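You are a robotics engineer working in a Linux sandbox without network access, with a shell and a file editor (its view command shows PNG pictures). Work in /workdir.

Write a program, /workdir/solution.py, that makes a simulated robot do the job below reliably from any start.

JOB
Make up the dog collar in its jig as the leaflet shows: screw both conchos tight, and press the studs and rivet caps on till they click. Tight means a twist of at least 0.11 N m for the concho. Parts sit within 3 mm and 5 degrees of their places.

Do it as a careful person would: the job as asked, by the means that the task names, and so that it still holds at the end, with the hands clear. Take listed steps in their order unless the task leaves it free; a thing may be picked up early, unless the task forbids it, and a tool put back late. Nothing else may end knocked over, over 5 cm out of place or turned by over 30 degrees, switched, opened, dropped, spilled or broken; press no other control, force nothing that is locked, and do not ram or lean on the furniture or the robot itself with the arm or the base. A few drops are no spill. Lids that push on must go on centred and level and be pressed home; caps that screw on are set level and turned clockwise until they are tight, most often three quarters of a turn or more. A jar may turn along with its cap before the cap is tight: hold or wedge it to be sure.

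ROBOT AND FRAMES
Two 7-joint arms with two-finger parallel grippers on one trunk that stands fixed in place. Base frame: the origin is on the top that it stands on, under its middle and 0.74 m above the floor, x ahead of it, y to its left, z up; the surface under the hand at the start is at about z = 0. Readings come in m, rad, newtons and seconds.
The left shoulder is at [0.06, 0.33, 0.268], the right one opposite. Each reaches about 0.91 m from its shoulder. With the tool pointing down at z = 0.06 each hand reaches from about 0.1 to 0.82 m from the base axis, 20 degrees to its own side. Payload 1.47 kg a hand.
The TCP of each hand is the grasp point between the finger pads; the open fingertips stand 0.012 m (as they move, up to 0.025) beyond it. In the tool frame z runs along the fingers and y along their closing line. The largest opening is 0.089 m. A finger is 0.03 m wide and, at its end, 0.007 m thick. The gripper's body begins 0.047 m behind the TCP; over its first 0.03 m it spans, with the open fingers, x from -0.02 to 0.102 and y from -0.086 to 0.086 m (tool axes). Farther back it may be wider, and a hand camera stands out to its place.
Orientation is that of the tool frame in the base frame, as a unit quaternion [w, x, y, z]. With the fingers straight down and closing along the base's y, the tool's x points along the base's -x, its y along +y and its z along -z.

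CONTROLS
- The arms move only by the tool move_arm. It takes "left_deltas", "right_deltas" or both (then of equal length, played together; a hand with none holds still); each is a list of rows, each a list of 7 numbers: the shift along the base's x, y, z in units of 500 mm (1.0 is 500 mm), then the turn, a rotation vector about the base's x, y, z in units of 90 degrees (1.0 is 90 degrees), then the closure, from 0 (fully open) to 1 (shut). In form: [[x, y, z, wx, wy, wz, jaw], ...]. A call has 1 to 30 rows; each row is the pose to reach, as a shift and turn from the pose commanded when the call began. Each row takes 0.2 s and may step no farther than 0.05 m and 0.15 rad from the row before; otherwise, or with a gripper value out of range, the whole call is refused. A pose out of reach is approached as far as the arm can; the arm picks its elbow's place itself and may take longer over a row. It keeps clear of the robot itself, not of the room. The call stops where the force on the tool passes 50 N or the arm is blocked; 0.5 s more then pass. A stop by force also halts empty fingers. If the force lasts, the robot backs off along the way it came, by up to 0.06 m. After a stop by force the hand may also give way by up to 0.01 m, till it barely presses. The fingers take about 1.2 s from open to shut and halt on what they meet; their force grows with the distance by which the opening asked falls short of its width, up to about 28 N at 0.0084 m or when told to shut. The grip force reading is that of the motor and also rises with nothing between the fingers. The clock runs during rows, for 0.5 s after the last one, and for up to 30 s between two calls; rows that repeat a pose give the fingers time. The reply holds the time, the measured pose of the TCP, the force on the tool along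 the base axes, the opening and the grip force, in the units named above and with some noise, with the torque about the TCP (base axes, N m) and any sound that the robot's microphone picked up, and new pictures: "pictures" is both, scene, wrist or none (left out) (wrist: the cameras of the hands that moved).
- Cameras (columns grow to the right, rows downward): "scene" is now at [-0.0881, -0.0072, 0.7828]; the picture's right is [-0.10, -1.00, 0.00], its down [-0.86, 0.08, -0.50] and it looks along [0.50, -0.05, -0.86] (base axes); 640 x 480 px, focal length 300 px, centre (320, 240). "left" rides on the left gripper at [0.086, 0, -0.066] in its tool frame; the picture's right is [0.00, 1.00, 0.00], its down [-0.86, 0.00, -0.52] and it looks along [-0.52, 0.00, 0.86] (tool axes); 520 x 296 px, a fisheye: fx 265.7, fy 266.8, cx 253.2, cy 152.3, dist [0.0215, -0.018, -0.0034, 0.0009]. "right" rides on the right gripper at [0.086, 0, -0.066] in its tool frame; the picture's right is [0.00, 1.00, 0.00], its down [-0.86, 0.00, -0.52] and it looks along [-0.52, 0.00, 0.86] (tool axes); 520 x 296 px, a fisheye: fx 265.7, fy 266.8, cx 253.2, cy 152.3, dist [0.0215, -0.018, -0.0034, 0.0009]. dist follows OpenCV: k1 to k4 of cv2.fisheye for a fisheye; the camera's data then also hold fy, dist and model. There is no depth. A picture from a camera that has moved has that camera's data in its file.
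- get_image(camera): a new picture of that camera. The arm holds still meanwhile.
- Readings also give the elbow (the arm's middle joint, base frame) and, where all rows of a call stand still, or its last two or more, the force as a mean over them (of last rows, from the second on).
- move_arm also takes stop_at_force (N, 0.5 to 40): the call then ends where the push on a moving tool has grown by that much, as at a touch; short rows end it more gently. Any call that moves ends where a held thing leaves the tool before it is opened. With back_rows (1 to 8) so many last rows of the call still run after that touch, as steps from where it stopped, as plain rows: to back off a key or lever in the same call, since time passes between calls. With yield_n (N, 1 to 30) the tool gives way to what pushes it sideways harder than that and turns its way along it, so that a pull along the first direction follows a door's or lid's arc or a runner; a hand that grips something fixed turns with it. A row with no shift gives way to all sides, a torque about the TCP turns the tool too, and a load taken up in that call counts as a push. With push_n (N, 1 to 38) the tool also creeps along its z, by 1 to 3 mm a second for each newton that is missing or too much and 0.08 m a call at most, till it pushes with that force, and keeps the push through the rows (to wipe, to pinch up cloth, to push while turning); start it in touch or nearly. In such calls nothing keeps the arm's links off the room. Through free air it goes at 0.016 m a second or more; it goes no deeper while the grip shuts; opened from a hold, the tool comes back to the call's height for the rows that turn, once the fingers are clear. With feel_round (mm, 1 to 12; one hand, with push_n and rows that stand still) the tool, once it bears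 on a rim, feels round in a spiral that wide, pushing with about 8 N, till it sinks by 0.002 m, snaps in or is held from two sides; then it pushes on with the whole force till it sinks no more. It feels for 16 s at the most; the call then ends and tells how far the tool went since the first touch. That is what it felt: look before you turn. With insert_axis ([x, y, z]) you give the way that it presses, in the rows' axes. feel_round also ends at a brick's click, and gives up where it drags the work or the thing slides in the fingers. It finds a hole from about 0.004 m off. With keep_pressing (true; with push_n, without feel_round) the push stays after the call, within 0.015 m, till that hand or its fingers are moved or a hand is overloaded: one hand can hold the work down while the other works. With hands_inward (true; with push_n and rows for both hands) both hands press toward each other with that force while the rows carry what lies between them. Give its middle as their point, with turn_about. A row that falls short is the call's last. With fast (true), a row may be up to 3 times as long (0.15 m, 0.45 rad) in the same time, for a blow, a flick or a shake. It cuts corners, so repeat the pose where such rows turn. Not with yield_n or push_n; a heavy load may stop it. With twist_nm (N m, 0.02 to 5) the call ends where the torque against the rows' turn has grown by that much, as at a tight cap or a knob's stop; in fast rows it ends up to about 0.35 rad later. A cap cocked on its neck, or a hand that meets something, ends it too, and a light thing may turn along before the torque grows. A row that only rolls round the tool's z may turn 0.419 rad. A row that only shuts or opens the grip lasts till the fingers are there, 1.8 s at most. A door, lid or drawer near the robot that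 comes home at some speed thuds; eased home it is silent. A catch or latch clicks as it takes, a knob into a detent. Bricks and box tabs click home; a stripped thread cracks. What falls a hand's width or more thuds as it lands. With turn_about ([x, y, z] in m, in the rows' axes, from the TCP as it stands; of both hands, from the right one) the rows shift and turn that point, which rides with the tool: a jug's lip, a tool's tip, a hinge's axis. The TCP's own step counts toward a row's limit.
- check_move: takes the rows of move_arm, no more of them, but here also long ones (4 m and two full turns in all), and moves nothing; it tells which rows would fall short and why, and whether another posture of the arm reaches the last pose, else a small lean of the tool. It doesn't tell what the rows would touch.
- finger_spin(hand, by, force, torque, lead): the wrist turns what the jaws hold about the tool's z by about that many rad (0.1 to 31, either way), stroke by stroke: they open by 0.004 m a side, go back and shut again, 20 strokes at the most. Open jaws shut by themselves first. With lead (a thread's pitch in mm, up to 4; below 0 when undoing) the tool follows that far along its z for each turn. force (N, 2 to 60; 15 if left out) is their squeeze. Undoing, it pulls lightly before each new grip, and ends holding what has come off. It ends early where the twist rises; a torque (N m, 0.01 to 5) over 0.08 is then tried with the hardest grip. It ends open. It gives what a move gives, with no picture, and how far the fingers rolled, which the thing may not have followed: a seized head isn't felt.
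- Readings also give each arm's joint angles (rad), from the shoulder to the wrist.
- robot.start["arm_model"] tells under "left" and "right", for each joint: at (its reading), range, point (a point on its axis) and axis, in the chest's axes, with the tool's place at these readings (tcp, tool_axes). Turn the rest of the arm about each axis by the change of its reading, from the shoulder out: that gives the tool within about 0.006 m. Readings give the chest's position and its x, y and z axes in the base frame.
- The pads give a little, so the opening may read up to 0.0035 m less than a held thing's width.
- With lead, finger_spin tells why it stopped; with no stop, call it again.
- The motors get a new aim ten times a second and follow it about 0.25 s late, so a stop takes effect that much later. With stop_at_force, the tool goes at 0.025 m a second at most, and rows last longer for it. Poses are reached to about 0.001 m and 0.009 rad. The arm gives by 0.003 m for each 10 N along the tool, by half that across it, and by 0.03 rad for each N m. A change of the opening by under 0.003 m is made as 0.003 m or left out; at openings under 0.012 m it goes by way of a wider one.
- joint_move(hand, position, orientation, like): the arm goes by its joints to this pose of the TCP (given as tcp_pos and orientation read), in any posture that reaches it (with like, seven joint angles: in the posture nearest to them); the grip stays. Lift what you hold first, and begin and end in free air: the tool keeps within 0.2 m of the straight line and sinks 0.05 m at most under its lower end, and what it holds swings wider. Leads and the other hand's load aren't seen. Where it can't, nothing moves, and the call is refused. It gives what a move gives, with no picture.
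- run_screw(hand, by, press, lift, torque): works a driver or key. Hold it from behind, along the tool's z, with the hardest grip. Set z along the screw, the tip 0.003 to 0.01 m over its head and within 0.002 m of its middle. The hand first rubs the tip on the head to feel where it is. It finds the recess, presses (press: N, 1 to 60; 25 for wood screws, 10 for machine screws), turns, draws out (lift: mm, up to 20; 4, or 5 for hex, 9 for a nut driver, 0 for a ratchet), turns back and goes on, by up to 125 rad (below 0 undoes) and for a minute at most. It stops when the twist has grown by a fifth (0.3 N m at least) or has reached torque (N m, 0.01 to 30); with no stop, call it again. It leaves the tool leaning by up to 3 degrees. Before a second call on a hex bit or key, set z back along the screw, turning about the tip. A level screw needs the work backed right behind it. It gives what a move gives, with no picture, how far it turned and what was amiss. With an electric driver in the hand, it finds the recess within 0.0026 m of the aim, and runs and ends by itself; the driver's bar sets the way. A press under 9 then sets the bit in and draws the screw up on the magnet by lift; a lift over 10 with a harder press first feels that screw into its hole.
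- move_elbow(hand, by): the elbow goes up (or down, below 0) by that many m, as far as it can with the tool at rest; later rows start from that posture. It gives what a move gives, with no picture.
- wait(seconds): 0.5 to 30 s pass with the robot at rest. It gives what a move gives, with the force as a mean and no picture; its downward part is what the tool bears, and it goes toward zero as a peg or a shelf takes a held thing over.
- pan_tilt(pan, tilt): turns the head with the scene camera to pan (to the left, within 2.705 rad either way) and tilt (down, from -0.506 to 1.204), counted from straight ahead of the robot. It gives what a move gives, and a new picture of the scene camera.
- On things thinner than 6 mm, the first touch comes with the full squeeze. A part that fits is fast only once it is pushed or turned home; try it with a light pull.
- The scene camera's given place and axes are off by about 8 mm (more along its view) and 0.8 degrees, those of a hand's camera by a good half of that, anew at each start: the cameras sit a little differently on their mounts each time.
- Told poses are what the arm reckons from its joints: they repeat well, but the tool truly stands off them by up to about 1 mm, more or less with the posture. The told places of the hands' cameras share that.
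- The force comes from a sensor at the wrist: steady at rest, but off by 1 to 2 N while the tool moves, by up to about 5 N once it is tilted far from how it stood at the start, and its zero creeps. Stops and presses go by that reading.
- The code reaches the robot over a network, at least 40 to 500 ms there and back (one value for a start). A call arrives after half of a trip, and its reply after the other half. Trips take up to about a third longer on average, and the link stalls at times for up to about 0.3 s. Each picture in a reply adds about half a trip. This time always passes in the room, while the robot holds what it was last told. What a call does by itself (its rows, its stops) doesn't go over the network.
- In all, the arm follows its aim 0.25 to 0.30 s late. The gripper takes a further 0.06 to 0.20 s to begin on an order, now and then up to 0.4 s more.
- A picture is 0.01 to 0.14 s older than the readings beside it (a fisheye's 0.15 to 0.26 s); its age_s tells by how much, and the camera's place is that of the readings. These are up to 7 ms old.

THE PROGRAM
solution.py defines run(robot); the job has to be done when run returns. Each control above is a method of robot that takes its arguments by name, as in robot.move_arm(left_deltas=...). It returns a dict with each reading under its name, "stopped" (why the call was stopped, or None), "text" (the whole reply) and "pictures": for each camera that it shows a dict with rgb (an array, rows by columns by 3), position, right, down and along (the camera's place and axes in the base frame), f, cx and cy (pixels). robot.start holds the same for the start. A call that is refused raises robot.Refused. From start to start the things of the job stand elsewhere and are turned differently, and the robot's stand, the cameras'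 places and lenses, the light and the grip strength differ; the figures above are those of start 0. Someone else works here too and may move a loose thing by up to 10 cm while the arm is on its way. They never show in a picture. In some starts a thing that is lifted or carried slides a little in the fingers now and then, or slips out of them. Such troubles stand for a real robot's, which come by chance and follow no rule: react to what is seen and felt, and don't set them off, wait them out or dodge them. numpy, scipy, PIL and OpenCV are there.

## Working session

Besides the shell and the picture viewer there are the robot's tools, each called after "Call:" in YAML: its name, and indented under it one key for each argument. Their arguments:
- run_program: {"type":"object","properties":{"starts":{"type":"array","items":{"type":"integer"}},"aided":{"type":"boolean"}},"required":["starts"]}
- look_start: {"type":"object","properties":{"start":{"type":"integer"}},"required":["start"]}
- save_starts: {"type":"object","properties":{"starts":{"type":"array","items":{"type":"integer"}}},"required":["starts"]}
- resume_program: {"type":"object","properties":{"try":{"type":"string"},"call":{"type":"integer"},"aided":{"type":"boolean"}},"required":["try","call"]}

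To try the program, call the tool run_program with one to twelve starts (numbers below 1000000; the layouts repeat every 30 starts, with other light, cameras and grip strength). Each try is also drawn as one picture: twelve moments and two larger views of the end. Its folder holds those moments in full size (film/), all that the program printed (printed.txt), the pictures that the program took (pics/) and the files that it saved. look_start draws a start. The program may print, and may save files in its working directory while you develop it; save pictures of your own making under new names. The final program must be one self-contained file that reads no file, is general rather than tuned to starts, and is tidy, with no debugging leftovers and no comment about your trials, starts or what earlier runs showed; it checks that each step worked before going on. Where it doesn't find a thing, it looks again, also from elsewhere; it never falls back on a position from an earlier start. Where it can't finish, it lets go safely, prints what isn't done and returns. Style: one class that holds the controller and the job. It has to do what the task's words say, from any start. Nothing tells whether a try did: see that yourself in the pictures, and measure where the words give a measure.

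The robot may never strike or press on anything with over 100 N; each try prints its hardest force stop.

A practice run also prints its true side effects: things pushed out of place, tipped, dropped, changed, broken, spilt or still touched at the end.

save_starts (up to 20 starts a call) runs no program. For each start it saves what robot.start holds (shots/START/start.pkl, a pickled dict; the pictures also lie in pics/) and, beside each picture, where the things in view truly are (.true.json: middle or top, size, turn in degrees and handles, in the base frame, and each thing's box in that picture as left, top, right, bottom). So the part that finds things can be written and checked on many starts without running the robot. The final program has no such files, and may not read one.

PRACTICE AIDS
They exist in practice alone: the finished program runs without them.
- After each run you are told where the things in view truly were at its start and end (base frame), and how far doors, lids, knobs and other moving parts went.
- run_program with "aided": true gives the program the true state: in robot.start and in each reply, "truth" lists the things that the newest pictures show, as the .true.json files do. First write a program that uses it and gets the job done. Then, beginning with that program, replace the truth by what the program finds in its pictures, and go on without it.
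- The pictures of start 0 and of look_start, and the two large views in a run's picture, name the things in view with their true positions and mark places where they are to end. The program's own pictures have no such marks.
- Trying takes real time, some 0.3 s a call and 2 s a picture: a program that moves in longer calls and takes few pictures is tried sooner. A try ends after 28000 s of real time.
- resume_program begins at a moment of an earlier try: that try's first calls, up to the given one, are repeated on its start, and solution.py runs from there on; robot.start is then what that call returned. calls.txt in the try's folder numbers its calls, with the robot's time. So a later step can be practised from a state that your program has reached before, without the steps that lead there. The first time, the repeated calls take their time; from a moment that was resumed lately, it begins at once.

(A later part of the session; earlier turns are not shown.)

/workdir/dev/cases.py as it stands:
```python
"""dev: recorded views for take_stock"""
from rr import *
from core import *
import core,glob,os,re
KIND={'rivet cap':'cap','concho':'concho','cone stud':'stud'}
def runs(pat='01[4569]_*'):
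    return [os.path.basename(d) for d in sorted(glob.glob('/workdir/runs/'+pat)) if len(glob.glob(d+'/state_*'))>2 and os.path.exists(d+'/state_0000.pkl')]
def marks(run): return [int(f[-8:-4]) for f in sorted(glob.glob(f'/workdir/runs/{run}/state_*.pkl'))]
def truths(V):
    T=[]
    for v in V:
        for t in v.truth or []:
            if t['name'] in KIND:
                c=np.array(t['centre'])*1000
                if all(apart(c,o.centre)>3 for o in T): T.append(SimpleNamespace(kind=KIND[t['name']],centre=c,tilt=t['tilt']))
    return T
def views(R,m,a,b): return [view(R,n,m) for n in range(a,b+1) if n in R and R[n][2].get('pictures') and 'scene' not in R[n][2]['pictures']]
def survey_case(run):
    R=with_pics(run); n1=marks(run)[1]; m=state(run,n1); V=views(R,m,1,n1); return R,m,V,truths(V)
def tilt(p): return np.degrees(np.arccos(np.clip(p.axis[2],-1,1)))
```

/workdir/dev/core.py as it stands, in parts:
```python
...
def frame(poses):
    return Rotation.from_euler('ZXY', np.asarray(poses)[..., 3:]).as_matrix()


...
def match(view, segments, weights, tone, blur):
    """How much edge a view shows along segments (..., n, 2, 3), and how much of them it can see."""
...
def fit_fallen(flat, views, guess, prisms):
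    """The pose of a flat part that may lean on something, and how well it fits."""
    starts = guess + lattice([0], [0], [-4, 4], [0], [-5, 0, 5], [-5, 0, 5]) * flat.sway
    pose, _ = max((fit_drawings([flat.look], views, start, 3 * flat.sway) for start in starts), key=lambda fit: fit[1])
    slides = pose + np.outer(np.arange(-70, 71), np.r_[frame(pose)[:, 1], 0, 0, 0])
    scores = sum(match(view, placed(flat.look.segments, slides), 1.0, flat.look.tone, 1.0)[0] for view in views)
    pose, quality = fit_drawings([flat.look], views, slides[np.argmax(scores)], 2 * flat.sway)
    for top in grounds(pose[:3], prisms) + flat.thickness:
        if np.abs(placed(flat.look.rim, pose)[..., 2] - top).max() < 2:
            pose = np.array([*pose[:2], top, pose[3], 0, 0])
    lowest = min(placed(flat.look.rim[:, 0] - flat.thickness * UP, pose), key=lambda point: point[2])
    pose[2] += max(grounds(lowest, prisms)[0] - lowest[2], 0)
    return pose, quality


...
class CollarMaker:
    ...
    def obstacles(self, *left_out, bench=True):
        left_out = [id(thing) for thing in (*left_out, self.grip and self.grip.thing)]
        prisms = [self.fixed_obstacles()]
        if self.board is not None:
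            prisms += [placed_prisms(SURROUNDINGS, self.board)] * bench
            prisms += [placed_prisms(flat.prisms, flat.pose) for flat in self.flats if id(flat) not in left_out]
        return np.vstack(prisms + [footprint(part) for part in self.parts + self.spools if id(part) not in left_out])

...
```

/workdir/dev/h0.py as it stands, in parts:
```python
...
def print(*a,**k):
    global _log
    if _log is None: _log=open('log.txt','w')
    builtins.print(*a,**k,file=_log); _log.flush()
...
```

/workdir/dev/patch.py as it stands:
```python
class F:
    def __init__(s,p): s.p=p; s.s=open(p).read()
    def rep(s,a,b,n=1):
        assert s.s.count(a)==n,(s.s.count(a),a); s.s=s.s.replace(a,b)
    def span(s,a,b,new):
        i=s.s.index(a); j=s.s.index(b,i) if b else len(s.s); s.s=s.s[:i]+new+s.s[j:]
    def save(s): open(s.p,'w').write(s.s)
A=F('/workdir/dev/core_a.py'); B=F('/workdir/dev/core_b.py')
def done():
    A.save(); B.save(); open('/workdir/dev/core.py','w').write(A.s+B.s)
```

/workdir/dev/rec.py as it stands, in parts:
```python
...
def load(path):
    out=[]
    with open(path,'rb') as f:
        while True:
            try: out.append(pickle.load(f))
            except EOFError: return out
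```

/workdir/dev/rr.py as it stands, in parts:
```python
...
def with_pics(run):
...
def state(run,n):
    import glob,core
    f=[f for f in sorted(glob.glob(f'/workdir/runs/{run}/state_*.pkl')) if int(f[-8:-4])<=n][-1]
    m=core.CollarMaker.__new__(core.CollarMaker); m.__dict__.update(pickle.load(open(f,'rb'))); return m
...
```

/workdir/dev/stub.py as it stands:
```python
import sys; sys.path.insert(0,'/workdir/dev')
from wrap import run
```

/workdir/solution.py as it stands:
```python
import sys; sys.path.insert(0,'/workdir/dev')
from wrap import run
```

```bash
cd /workdir && for s in 267 268 270 275 277; do echo "--- $s"; grep -E "SCATTERED|SETBACK|found|holds|clear_way|GAVE|ABORT" runs/042_start$s/log.txt | sed 's/\[ */[/g; s/  */ /g; s/ sink.*//; s/tilt.*err/err/' | cut -c1-150; done; ls runs/042_start271
```

```text
--- 267
 holds plate [-0. -0. 13.5] w 73
 SCATTERED plate 79.96939846086866 87.71425342398203
 holds tab [14. -0. 18.7] w 22
 SCATTERED tab 82.88455743331903 78.9732975760122
 holds strap [0.4 -0. 19.3] w 33
!! SETBACK 83 lay seat_flat DEV DROP
 found 94 strap [365.1 -0. 20.5] [-0.1 -0.1 16.9] TRUE [366. 0. 19.] err [-0.9 -0. 1.5]
 found 114 plate [336.9 70.5 23. ] [0.1 0. 0. ] TRUE [379. 87. 17.] err [-42.1 -16.5 6. ]
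 found 134 rosette [337.3 -104.5 24. ] [0.1 0. 0. ] TRUE [352. -106. 37.] err [-14.7 1.5 -13. ]
 found 154 rosette [495.2 -215. 3. ] [24.3 0. 0. ] TRUE [496. -216. 2.] err [-0.8 1. 1. ]
 holds strap [-12.9 0. 23.8] w 33
 clear_way 168 False plate [336.9 70.5 23. ] False tab [409. 257.7 25. ] False rosette [337.3 -104.5 24. ] False rosette [495.2 -215. 3. ] False
 found 178 strap [411.6 -4. 25.4] [0.3 -0. -1.2] TRUE [413. -5. 24.] err [-1.4 1. 1.4]
 found 188 plate [374.8 86.7 14. ] [2.3 0. 0. ] TRUE [376. 86. 13.] err [-1.2 0.7 1. ]
 found 198 rosette [344.8 -111. 23.7] [6. 27.9 15. ] TRUE [345. -111. 22.] err [-0.2 0. 1.7]
 clear_way 198 True plate [374.8 86.7 14. ] False tab [409. 257.7 25. ] False rosette [344.8 -111. 23.7] False rosette [495.2 -215. 3. ] False
 holds strap [-0.1 0. 19. ] w 33
--- 268
 holds plate [-0.2 -0. 13.4] w 73
 SCATTERED plate -48.99709582762844 96.45838612908275
 holds tab [-14.2 -0. 18.8] w 22
 SCATTERED tab 81.68290380489637 70.3322510306703
 holds strap [0.2 0. 19.1] w 33
!! SETBACK 83 lay seat_flat DEV DROP
 found 94 strap [413.7 -107.2 25.6] [-0.1 -0. -1.9] TRUE [413. -107. 24.] err [0.7 -0.2 1.6]
 found 104 plate [280.9 -9. 18.6] [-0.3 0.3 24.3] TRUE [280. -9. 17.] err [0.9 -0. 1.6]
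!! SETBACK 111 lay clear_way clear_way take_flat take_flat close_on close_on the fingers did not close on the part as planned
 found 122 strap [413.8 -107.2 25.7] [-0.1 0. -1. ] TRUE [413. -107. 24.] err [0.8 -0.2 1.7]
 found 132 plate [282.6 -3.9 17.5] [0.3 0.1 18.6] TRUE [282. -4. 16.] err [0.6 0.1 1.5]
 holds plate [-11.2 0. 16.7] w 73
 clear_way 146 False plate [351.1 -125.3 12.7] False tab [411.6 156.6 25. ] False rosette [338.9 -205.4 24. ] False rosette [338.9 -265.4 24. ] False
 found 157 strap [413.6 -107.1 25.6] [-0. -0. -1.6] TRUE [413. -107. 24.] err [0.6 -0.1 1.6]
 clear_way 157 True plate [351.1 -125.3 12.7] False tab [411.6 156.6 25. ] False rosette [338.9 -205.4 24. ] False rosette [338.9 -265.4 24. ] False
 holds strap [-0. -0. 18.8] w 33
--- 270
 holds plate [-0.3 -0. 13.7] w 73
 SCATTERED plate 76.60243390213608 73.80500213204925
 holds tab [14.2 0. 18.7] w 22
 SCATTERED tab -74.15390438178277 90.4102345706079
 holds strap [-0. 0. 18.6] w 33
!! SETBACK 83 lay seat_flat DEV DROP
 found 94 strap [357.5 -58. 25.8] [-0.6 -0.2 -1.2] TRUE [358. -57. 24.] err [-0.5 -1. 1.8]
 found 104 plate [353.5 15.4 27.8] [-0.5 0. 0. ] TRUE [354. 17. 27.] err [-0.5 -1.6 0.8]
 holds plate [11.8 0. 22.9] w 22
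 clear_way 118 False plate [299.8 -56.2 13.3] False tab [361. 205.4 25. ] False rosette [287.5 -156.4 24. ] False rosette [287.3 -216.4 24. ] False
 found 128 strap [357.6 -58. 25.7] [-0.5 -0.2 -0.3] TRUE [358. -57. 24.] err [-0.4 -1. 1.7]
 clear_way 128 True plate [299.8 -56.2 13.3] False tab [361. 205.4 25. ] False rosette [287.5 -156.4 24. ] False rosette [287.3 -216.4 24. ] False
 holds strap [-0.3 0. 18.8] w 33
!! SETBACK 140 lay seat_flat seat_flat feel_onto feel_onto something is in the way over the post
 found 156 strap [362.8 -55.1 25.4] [0. -0.2 -1.1] TRUE [363. -54. 24.] err [-0.2 -1.1 1.4]
 clear_way 156 True plate [299.8 -56.2 13.3] False tab [361. 205.4 25. ] False rosette [287.5 -156.4 24. ] False rosette [287.3 -216.4 24. ] False
 holds strap [0.6 0. 18.8] w 33
!! SETBACK 168 lay seat_flat seat_flat feel_onto feel_onto something is in the way over the post
 found 184 strap [362.6 -36.3 25.5] [-0. -0.1 -0.3] TRUE [363. -35. 24.] err [-0.4 -1.3 1.5]
 found 204 tab [361. 205.4 25. ] [-0.2 0. 0. ] TRUE [180. 32. 25.] err [181. 173.4 0. ]
 clear_way 204 True plate [299.8 -56.2 13.3] False tab [361. 205.4 25. ] False rosette [287.5 -156.4 24. ] False rosette [287.3 -216.4 24. ] False
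 holds strap [0.1 -0. 18.8] w 33
!! SETBACK 216 lay seat_flat seat_flat feel_onto feel_onto something is in the way over the post
 found 232 strap [362.6 -35.6 25.6] [-0.1 -0.3 -0.3] TRUE [363. -35. 24.] err [-0.4 -0.6 1.6]
 found 242 tab [347.6 210.6 29.5] [-0.2 -0.8 55.4] TRUE [179. 31. 25.] err [168.6 179.6 4.5]
 clear_way 242 True plate [299.8 -56.2 13.3] False tab [347.6 210.6 29.5] False rosette [287.5 -156.4 24. ] False rosette [287.3 -216.4 24. ] False
 holds strap [0.6 -0. 19.3] w 33
--- 275
 holds rosette [-0.7 -0. 19.4] w 36
 SCATTERED rosette -74.58397147903436 -105.44446900491776
 holds strap [-0.1 -0. 19. ] w 33
!! SETBACK 71 lay seat_flat DEV DROP
 found 82 strap [345.8 6.4 26.8] [0.2 0. 9.7] TRUE [345. 6. 26.] err [0.8 0.4 0.8]
 found 102 plate [338.3 70.7 23. ] [0.1 0. 0. ] TRUE [338. 70. 22.] err [0.3 0.7 1. ]
 found 112 rosette [254.9 -108. 19.5] [-0.8 0. 0. ] TRUE [254. -108. 18.] err [0.9 0. 1.5]
 found 122 rosette [254.7 -108. 18.6] [-7.3 2.7 -0.9] TRUE [254. -108. 18.] err [0.7 0. 0.6]
 holds strap [0.1 -0. 18.7] w 33
 clear_way 135 False plate [338.3 70.7 23. ] False tab [410.4 257.9 25. ] False rosette [254.9 -108. 19.5] True rosette [254.7 -108. 18.6] True
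 found 145 strap [413.3 -3.6 25.4] [0.1 0. 0.7] TRUE [413. -4. 24.] err [0.3 0.4 1.4]
 found 155 rosette [338.9 -164.4 23.4] [-0.7 0.6 0.1] TRUE [338. -165. 23.] err [0.9 0.6 0.4]
 found 165 rosette [254.8 -107.9 19.5] [-9.1 0. 0. ] TRUE [254. -108. 18.] err [0.8 0.1 1.5]
 holds rosette [11.7 -0. 22.1] w 36
 clear_way 179 False plate [338.3 70.7 23. ] False tab [410.4 257.9 25. ] False rosette [338.9 -164.4 23.4] False rosette [350.4 -24.4 13. ] False
 found 189 strap [413.1 -3.6 25.4] [0.1 0. 1. ] TRUE [413. -4. 24.] err [0.1 0.4 1.4]
 clear_way 189 True plate [338.3 70.7 23. ] False tab [410.4 257.9 25. ] False rosette [338.9 -164.4 23.4] False rosette [350.4 -24.4 13. ] False
 holds strap [0. -0. 18.9] w 33
--- 277
 holds rosette [-0. 0. 19.1] w 36
 SCATTERED rosette -52.429211641447374 -103.31458691730919
 holds strap [-0.2 -0. 19.2] w 33
!! SETBACK 75 lay seat_flat DEV DROP
 found 86 strap [280.6 -76.4 27.3] [-0.6 -0.6 -2.7] TRUE [281. -76. 26.] err [-0.4 -0.4 1.3]
 found 106 plate [288.2 -29.7 23. ] [-0. 0. 0.] TRUE [288. -30. 22.] err [0.2 0.3 1. ]
 found 116 rosette [227.2 -207. 19.5] [16.6 0. 0. ] TRUE [228. -207. 18.] err [-0.8 0. 1.5]
 REFUSED 119 joint_move it found no way there; nothing moved
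 REFUSED 121 joint_move it found no way there; nothing moved
 REFUSED 123 joint_move it found no way there; nothing moved
 REFUSED 125 joint_move it found no way there; nothing moved
 REFUSED 127 joint_move it found no way there; nothing moved
 found 127 rosette [288.1 -264.7 24. ] [-0. 0. 0.] TRUE [288. -265. 23.] err [0.1 0.3 1. ]
!! SETBACK 134 lay clear_way clear_way take_flat take_flat close_on close_on the fingers did not close on the part as planned
 found 145 strap [280.6 -76.6 26.8] [-0.6 -0.4 -2. ] TRUE [281. -76. 26.] err [-0.4 -0.6 0.8]
 found 165 plate [288.2 -29.7 23. ] [-0. 0. 0.] TRUE [288. -30. 22.] err [0.2 0.3 1. ]
 found 175 rosette [231.8 -208.9 18.6] [17.8 4.5 11.1] TRUE [232. -208. 17.] err [-0.2 -0.9 1.6]
 found 195 rosette [288.1 -264.7 24. ] [-0. 0. 0.] TRUE [288. -265. 23.] err [0.1 0.3 1. ]
 holds strap [-50.3 0. 19.4] w 33
 clear_way 208 False plate [288.2 -29.7 23. ] False tab [360.7 157.2 25. ] False rosette [231.8 -208.9 18.6] True rosette [288.1 -264.7 24. ] False
 found 218 strap [362.9 -85.7 25.4] [-0.1 0.1 1.7] TRUE [363. -85. 24.] err [-0.1 -0.7 1.4]
 found 228 rosette [231.7 -208.9 18.7] [22.5 4.1 11.8] TRUE [232. -208. 17.] err [-0.3 -0.9 1.7]
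 holds rosette [11.5 0. 21.8] w 36
 clear_way 242 False plate [288.2 -29.7 23. ] False tab [360.7 157.2 25. ] False rosette [299.8 54.5 14. ] False rosette [288.1 -264.7 24. ] False
 found 252 strap [362.8 -85.8 25.3] [-0.2 0.1 2. ] TRUE [363. -85. 24.] err [-0.2 -0.8 1.3]
 clear_way 252 True plate [288.2 -29.7 23. ] False tab [360.7 157.2 25. ] False rosette [299.8 54.5 14. ] False rosette [288.1 -264.7 24. ] False
 holds strap [-0.5 0. 19.4] w 33
calls.txt
core_used.txt
film
film.png
log.txt
pics
printed.txt
rec.pkl
solution.py
state_0000.pkl
state_0048.pkl
```

```bash
cd /workdir && cp dev/v2_core.txt solution.py && cp dev/core.py dev/v3_core.txt && stat -c '%n  m=%y  c=%z' runs/042_start271 runs/042_start271/log.txt runs/042_start271/solution.py runs/042_start265/log.txt runs/042_start270/log.txt runs/042_start277/log.txt runs/041_start265/printed.txt runs/041_start273/printed.txt runs/041_start277/printed.txt runs/041_start271/printed.txt | sed 's/\.[0-9]* +0000//g'; tail -qn1 runs/042_*/log.txt
```

```text
runs/042_start271  m=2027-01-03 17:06:22  c=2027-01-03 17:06:22
runs/042_start271/log.txt  m=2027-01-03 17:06:13  c=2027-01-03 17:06:13
runs/042_start271/solution.py  m=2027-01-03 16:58:57  c=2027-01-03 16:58:57
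runs/042_start265/log.txt  m=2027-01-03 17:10:12  c=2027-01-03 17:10:12
runs/042_start270/log.txt  m=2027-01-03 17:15:12  c=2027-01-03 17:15:12
runs/042_start277/log.txt  m=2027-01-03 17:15:34  c=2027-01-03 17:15:34
runs/041_start265/printed.txt  m=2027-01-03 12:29:31  c=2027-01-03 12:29:31
runs/041_start273/printed.txt  m=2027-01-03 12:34:22  c=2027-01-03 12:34:22
runs/041_start277/printed.txt  m=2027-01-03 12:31:00  c=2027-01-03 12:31:00
runs/041_start271/printed.txt  m=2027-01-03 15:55:53  c=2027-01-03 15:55:53
END 135 321.3 115.675084814
END 217 486.7 125.936415163
END 176 379.4 127.138767554
END 261 575.6 167.595070067
END 67 177.2 78.915535218
END 235 534.6 151.745157731
END 208 508.7 151.366748725
END 271 585.8 189.899079167
```

```bash
cd /workdir && cp runs/042_start271/state_0048.pkl dev/state_0059.pkl && printf "m.take_over('right')\nm.run()\n" > dev/exp_271.py && echo '{"bad":8,"time":1300,"state":"/workdir/dev/state_0059.pkl","exp":"/workdir/dev/exp_271.py","only":["strap","rosette"]}' > dev/cfg.json && dev/py -c "
import pickle,core; s=pickle.load(open('state_0059.pkl','rb')); print(s['hand'], s['posts'][0])" && cp dev/stub.py solution.py
```

```text
right namespace(name='stud on post 1', kind='stud', seat=24.0, place=(-70.0, 178.0, 29.0), letter='C', covered=False, tries=0, done=False)
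```

Call:
resume_program:
  try: "041_start271"
  call: 59
  aided: true

```text
start 271: the program ran to its end; ended at 830 s after 291 calls; force stops 0; side effects: none; picture: runs/043_start271/film.png
truly, at the start (base frame, m): tan face strap middle [0.363, -0.055, 0.024], turned -90.0 degrees; brass collar plate middle [0.288, 0.02, 0.022], turned -90.0 degrees; red rosette middle [0.288, -0.155, 0.023], turned -90.0 degrees; red rosette middle [0.288, -0.215, 0.023], turned -90.0 degrees; lead ring tab middle [0.361, 0.207, 0.036], turned -90.0 degrees; rivet cap middle [0.441, 0.093, 0.006], turned -99.0 degrees; rivet cap middle [0.305, 0.113, 0.018], turned 4.0 degrees; concho middle [0.425, -0.187, 0.007], turned 152.0 degrees; concho middle [0.266, -0.314, 0.019], turned -10.0 degrees; cone stud middle [0.375, 0.254, 0.019], turned -11.0 degrees; cone stud middle [0.428, -0.049, 0.007], turned -93.0 degrees; cone stud middle [0.433, -0.137, 0.007], turned 134.0 degrees; cone stud middle [0.258, -0.257, 0.019], turned -89.0 degrees; cone stud middle [0.279, -0.377, 0.019], turned 65.0 degrees; cone stud middle [0.22, -0.375, 0.019], turned -162.0 degrees; collar leaflet middle [0.583, -0.07, 0.133], turned -92.0 degrees
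truly, at the end (base frame, m): tan face strap middle [0.21, -0.044, 0.018], turned -90.0 degrees; brass collar plate middle [0.288, 0.02, 0.022], turned -90.0 degrees; red rosette middle [0.21, -0.14, 0.021], turned -106.0 degrees; red rosette middle [0.21, 0.053, 0.021], turned -158.0 degrees; lead ring tab middle [0.361, 0.207, 0.036], turned -90.0 degrees; rivet cap middle [0.441, 0.093, 0.006], turned -99.0 degrees; concho middle [0.425, -0.187, 0.007], turned 152.0 degrees; concho middle [0.266, -0.314, 0.019], turned -10.0 degrees; cone stud middle [0.375, 0.254, 0.019], turned -11.0 degrees; cone stud middle [0.428, -0.049, 0.007], turned -93.0 degrees; cone stud middle [0.433, -0.137, 0.007], turned 134.0 degrees; cone stud middle [0.258, -0.257, 0.019], turned -89.0 degrees; cone stud middle [0.279, -0.377, 0.019], turned 65.0 degrees; cone stud middle [0.22, -0.375, 0.019], turned -162.0 degrees; folded orange t-shirt middle [0.113, 0.716, 0.029], turned -89.0 degrees; folded orange t-shirt middle [0.13, 0.721, 0.009], turned -91.0 degrees
Setback: the strap has been moved.
Setback: the part slipped out of the fingers.
Setback: no hand can get there.
Setback: the fingers did not close on the part as planned.
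Setback: no hand can get there.
Setback: no hand can get there.
Not done: plate, tab, stud on post 1, stud on post 2, concho on post 3, stud on post 4, cap on post 5, cap on post 6, stud on post 7, concho on post 8, stud on post 9, stud on post 10.
```

```bash
cd /workdir && cp dev/v2_core.txt solution.py && d=$(ls -d runs/043* | tail -1) && echo $d && grep -E "SETBACK|found|holds|clear_way|GAVE|ABORT|Error|END" $d/log.txt | sed 's/\[ */[/g; s/  */ /g; s/ sink.*//; s/tilt.*err/err/' | cut -c1-170
```

```text
runs/043_start271
!! SETBACK 61 lay take_flat take_flat the strap has been moved
 found 71 strap [254.6 67.2 15.5] [-0.1 0. 0. ] TRUE [254. -42. 14.] err [0.6 109.2 1.5]
 found 81 rosette [253.7 -217.2 18.7] [-1.1 1.9 -2.9] TRUE [254. -217. 17.] err [-0.3 -0.2 1.7]
 clear_way 81 True plate [287.7 19.8 23. ] False tab [360.1 206.9 25. ] False rosette [253.7 -217.2 18.7] False rosette [287.9 -215.2 24. ] False
!! SETBACK 91 lay take_flat take_flat move command the part slipped out of the fingers
 found 102 strap [254.7 -41.5 20.7] [-0.3 0. -18.9] TRUE [255. -41. 18.] err [-0.3 -0.5 2.7]
 found 112 rosette [238.7 -152.6 21.3] [-7.6 0.4 -11.1] TRUE [239. -152. 20.] err [-0.3 -0.6 1.3]
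 found 125 rosette [245.5 -215.7 21.1] [11.5 -4.3 -19.4] TRUE [246. -215. 19.] err [-0.5 -0.7 2.1]
 holds strap [36.1 -0. 11.1] w 32
 clear_way 139 False plate [287.7 19.8 23. ] False tab [360.1 206.9 25. ] False rosette [238.7 -152.6 21.3] True rosette [245.5 -215.7 21.1] False
 found 149 strap [363.5 -76.2 25.4] [-0.3 -0.1 0.8] TRUE [363. -76. 24.] err [0.5 -0.2 1.4]
 found 159 rosette [230.8 -216. 28. ] [-9.5 -1.1 13.3] TRUE [231. -216. 17.] err [-0.2 -0. 11. ]
 found 169 rosette [228.2 -155. 19.5] [10.4 0. 0. ] TRUE [228. -154. 18.] err [0.2 -1. 1.5]
!! SETBACK 176 lay clear_way clear_way take_flat take_flat close_on close_on the fingers did not close on the part as planned
 found 187 strap [363.7 -76. 25.5] [-0.3 -0.2 1.5] TRUE [363. -76. 24.] err [0.7 -0. 1.5]
 found 197 rosette [230.8 -215.9 19. ] [2. 0.4 13.4] TRUE [231. -216. 17.] err [-0.2 0.1 2. ]
 found 207 rosette [228. -154.7 19.5] [11.1 0. 0. ] TRUE [228. -154. 18.] err [0. -0.7 1.5]
 holds rosette [-11.8 0. 22.1] w 36
 clear_way 221 False plate [287.7 19.8 23. ] False tab [360.1 206.9 25. ] False rosette [300. -95.3 13.6] False rosette [228. -154.7 19.5] True
 found 231 strap [363.5 -76.2 25.6] [-0.3 -0.1 -1.6] TRUE [363. -76. 24.] err [0.5 -0.2 1.6]
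 found 241 rosette [228.1 -154.9 19.5] [11. 0. 0.] TRUE [228. -154. 18.] err [0.1 -0.9 1.5]
 holds rosette [11.1 -0. 23.5] w 36
 clear_way 255 False plate [287.7 19.8 23. ] False tab [360.1 206.9 25. ] False rosette [300. -95.3 13.6] False rosette [310.4 -56.6 12.9] False
 found 265 strap [363.6 -76.1 25.4] [-0.3 -0.1 1.9] TRUE [363. -76. 24.] err [0.6 -0.1 1.4]
 clear_way 265 True plate [287.7 19.8 23. ] False tab [360.1 206.9 25. ] False rosette [300. -95.3 13.6] False rosette [310.4 -56.6 12.9] False
 holds strap [-25.1 -0. 19. ] w 33
!! SETBACK 284 lay take_flat take_flat plan_flat choose no hand can get there
 found 294 rosette [299.7 -95.1 15. ] [-91.6 0. 0. ] TRUE [300. -95. 14.] err [-0.3 -0.1 1. ]
 holds rosette [11.5 -0. 23. ] w 36
!! SETBACK 314 lay take_flat take_flat plan_flat choose no hand can get there
 found 324 rosette [310.1 -55.9 15. ] [-2.6 0. 0. ] TRUE [310. -55. 14.] err [0.1 -0.9 1. ]
 holds rosette [11.5 -0. 23.4] w 36
END 350 830.3 114.203597701
```

```bash
cd /workdir && cat dev/rr.py | head -50; grep -E "fallen" runs/043_start271/log.txt | head -3; ls runs/043_start271 runs/043_start271/pics | head -40 | tr '\n' ' '
```

```text
"""dev: read records"""
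import pickle,sys,numpy as np,cv2
np.set_printoptions(precision=1,suppress=True,linewidth=200)
def load(run):
    out={}
    with open(f'/workdir/runs/{run}/rec.pkl','rb') as f:
        while True:
            try: n,name,kw,o=pickle.load(f); out[n]=(name,kw,o)
            except EOFError: return out
def hand_of(kw): return kw.get('hand') or ('left' if 'left_deltas' in kw else 'right')
def line(n,name,kw,o):
    h=hand_of(kw)
    if 'refused' in o: return f'{n} {name} REFUSED'
    rows=kw.get(h+'_deltas'); opt={k:v for k,v in kw.items() if k not in(h+'_deltas','hand','position','orientation','like')}
    d=f'{len(rows)}r{np.array(rows[-1][:3])*500}' if rows else ''
    odd=[l[:70] for l in o['text'].split('\n') if not l.startswith(('time','left','right','chest','head','truth','picture'))]
    return f"{n} {o['time']:.1f} {h[0]} {name[:5]} {d} {opt or ''} p{np.array(o[h+'_tcp_pos'])*1000} F{np.array(o[h+'_wrist_force'])} w{o[h+'_width']*1000:.1f} g{o[h+'_gripper_force']} {' | '.join(odd)}".replace('  ',' ').replace('[ ','[')
if __name__=='__main__':
    R=load(sys.argv[1])
    for r in sys.argv[2:]:
        a,b=map(int,r.split('-'))
        for n in range(a,b+1):
            if n in R: print(line(n,*R[n]))
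        print()
def with_pics(run):
    import glob,os
    R=load(run); fs=sorted(glob.glob(f'/workdir/runs/{run}/pics/*.png'),key=lambda f:int(os.path.basename(f).split('_')[0]))
    fs=[f for f in fs if not os.path.basename(f).startswith('000_')]
    ns=[(n,c) for n in sorted(R)[1:] for c in R[n][2].get('pictures',{})]
    fs=fs[len(fs)-len(ns):]
    for (n,c),f in zip(ns,fs):
        assert c in os.path.basename(f); R[n][2]['pictures'][c]['file']=f
    return R
def state(run,n):
    import glob,core
    f=[f for f in sorted(glob.glob(f'/workdir/runs/{run}/state_*.pkl')) if int(f[-8:-4])<=n][-1]
    m=core.CollarMaker.__new__(core.CollarMaker); m.__dict__.update(pickle.load(open(f,'rb'))); return m
def view(R,n,m):
    import core
    o=R[n][2]; (h,p),=o['pictures'].items(); p=dict(p,rgb=cv2.imread(p['file'])[...,::-1])
    v=core.make_view(p) if h=='scene' else core.hand_view(p,np.array(o[h+'_tcp_pos'])*1000,o[h+'_width']*1000,m.mounts[h])
    v.n=n; v.hand=h; v.truth=o.get('truth'); return v
    fallen q 0.89 [254.6  67.2  15.5] [-0.1  0.   0. ] from [262.9  67.2  20. ] [-0.1  0.   0. ]
    fallen q 1.12 [ 253.7 -217.2   18.7] [-1.1  1.9 -2.9] from [ 254.2 -216.3   20. ] [-1.1  0.   0. ]
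    fallen q 1.41 [254.7 -41.5  20.7] [ -0.3   0.  -18.9] from [255.2 -43.9  20. ] [-1.3  0.   0. ]
runs/043_start271: calls.txt core_used.txt film film.png log.txt pics printed.txt rec.pkl solution.py state_0059.pkl state_0061.pkl state_0092.pkl state_0139.pkl state_0177.pkl state_0221.pkl state_0255.pkl state_0284.pkl state_0314.pkl  runs/043_start271/pics: 082_right.json 082_right.png 084_right.json 084_right.png 087_right.json 087_right.png 089_right.json 089_right.png 091_right.json 091_right.png 094_right.json 094_right.png 097_right.json 097_right.png 099_right.json 099_right.png 101_right.json 101_right.png 104_right.json 
```

```bash
cd /workdir && cp dev/core.py dev/core_old.py && cat > dev/p_tmp.py <<'EOF'
from patch import *
A.rep('''    slides = pose + np.outer(np.arange(-70, 71), np.r_[frame(pose)[:, 1], 0, 0, 0])
''','''    reach = 170 if flat.name == 'strap' else 70
    slides = pose + np.outer(np.arange(-reach, reach + 1), np.r_[frame(pose)[:, 1], 0, 0, 0])
''')
done()
EOF
dev/py p_tmp.py && cat > dev/t_slide.py <<'EOF'
from cases import *
import core_old
for d in sorted(glob.glob('/workdir/runs/04[23]_*'))[int(sys.argv[1])::2]:
    run=os.path.basename(d); R=with_pics(run); L=open(d+'/log.txt').read().split('\n'); c=0
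    for i,l in enumerate(L):
        g=re.match(r' found (\d+) strap.*TRUE +\[([^\]]*)\]',l)
        if not g or 'fallen' not in L[i-1] or c>=3: continue
        c+=1; n=int(g[1]); true=np.array(g[2].split(),float); m=state(run,n-1)
        a,b=re.findall(r'\[([^\]]*)\]',L[i-1])[2:]; guess=np.r_[np.array(a.split(),float),np.radians(np.array(b.split(),float))]
        V=views(R,m,n-25,n)[-5:]; out=[]
        for mod in (core_old,core):
            p,q=mod.fit_fallen(m.strap,V,guess.copy(),m.obstacles(m.strap)); out+=[(p[:3]-true)[:2],f'q {q:.2f} |']
        print(run,n,*out,flush=True)
EOF
(dev/py t_slide.py 0 & dev/py t_slide.py 1; wait) 2>&1 | sort
```

```text
042_start265 116 [-0.1 -0.3] q 1.34 | [-0.1 -0.3] q 1.34 |
042_start265 82 [-0.3 -0. ] q 1.31 | [-0.3 -0. ] q 1.31 |
042_start267 178 [-1.4  1. ] q 1.50 | [-1.4  1. ] q 1.50 |
042_start267 94 [-0.9 -0. ] q 1.41 | [-0.9 -0. ] q 1.41 |
042_start268 122 [ 0.8 -0.2] q 1.27 | [ 0.8 -0.2] q 1.27 |
042_start268 157 [ 0.6 -0.1] q 1.25 | [ 0.6 -0.1] q 1.25 |
042_start268 94 [ 0.7 -0.2] q 1.29 | [ 0.7 -0.2] q 1.29 |
042_start270 128 [-0.4 -1. ] q 1.31 | [-0.4 -1. ] q 1.31 |
042_start270 156 [-0.2 -1.1] q 1.31 | [-0.2 -1.1] q 1.31 |
042_start270 94 [-0.5 -1. ] q 1.16 | [-0.5 -1. ] q 1.16 |
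042_start274 126 [ 1.2 -0.4] q 1.30 | [ 1.2 -0.4] q 1.30 |
042_start274 154 [ 1.1 -0.5] q 1.36 | [ 1.1 -0.5] q 1.36 |
042_start274 82 [-0.  -0.1] q 1.31 | [-0.  -0.1] q 1.31 |
042_start275 145 [0.3 0.4] q 1.35 | [0.3 0.4] q 1.35 |
042_start275 189 [0.1 0.4] q 1.31 | [0.1 0.4] q 1.31 |
042_start275 82 [0.8 0.4] q 1.37 | [0.8 0.4] q 1.37 |
042_start277 145 [-0.4 -0.6] q 1.39 | [-0.4 -0.6] q 1.39 |
042_start277 218 [-0.1 -0.7] q 1.37 | [-0.1 -0.7] q 1.37 |
042_start277 86 [-0.4 -0.4] q 1.40 | [-0.4 -0.4] q 1.40 |
043_start271 102 [-0.3 -0.5] q 1.41 | [-0.3 -0.5] q 1.41 |
043_start271 149 [ 0.5 -0.2] q 1.51 | [ 0.5 -0.2] q 1.51 |
043_start271 71 [  0.6 109.2] q 0.89 | [ 0.3 -0.6] q 1.44 |
```

```bash
cd /workdir && cp dev/core.py dev/v3_core.txt && cp dev/core.py solution.py && python3 -c "import ast;ast.parse(open('solution.py').read());print('parses')" && awk 'length>120' solution.py | wc -l && grep -nE "open\(|truth|pickle|import |imread|imwrite" solution.py
```

```text
parses
0
2:from itertools import compress
3:from types import SimpleNamespace
5:import cv2
6:import numpy as np
7:from scipy.sparse.csgraph import dijkstra
8:from scipy.spatial.transform import Rotation
```

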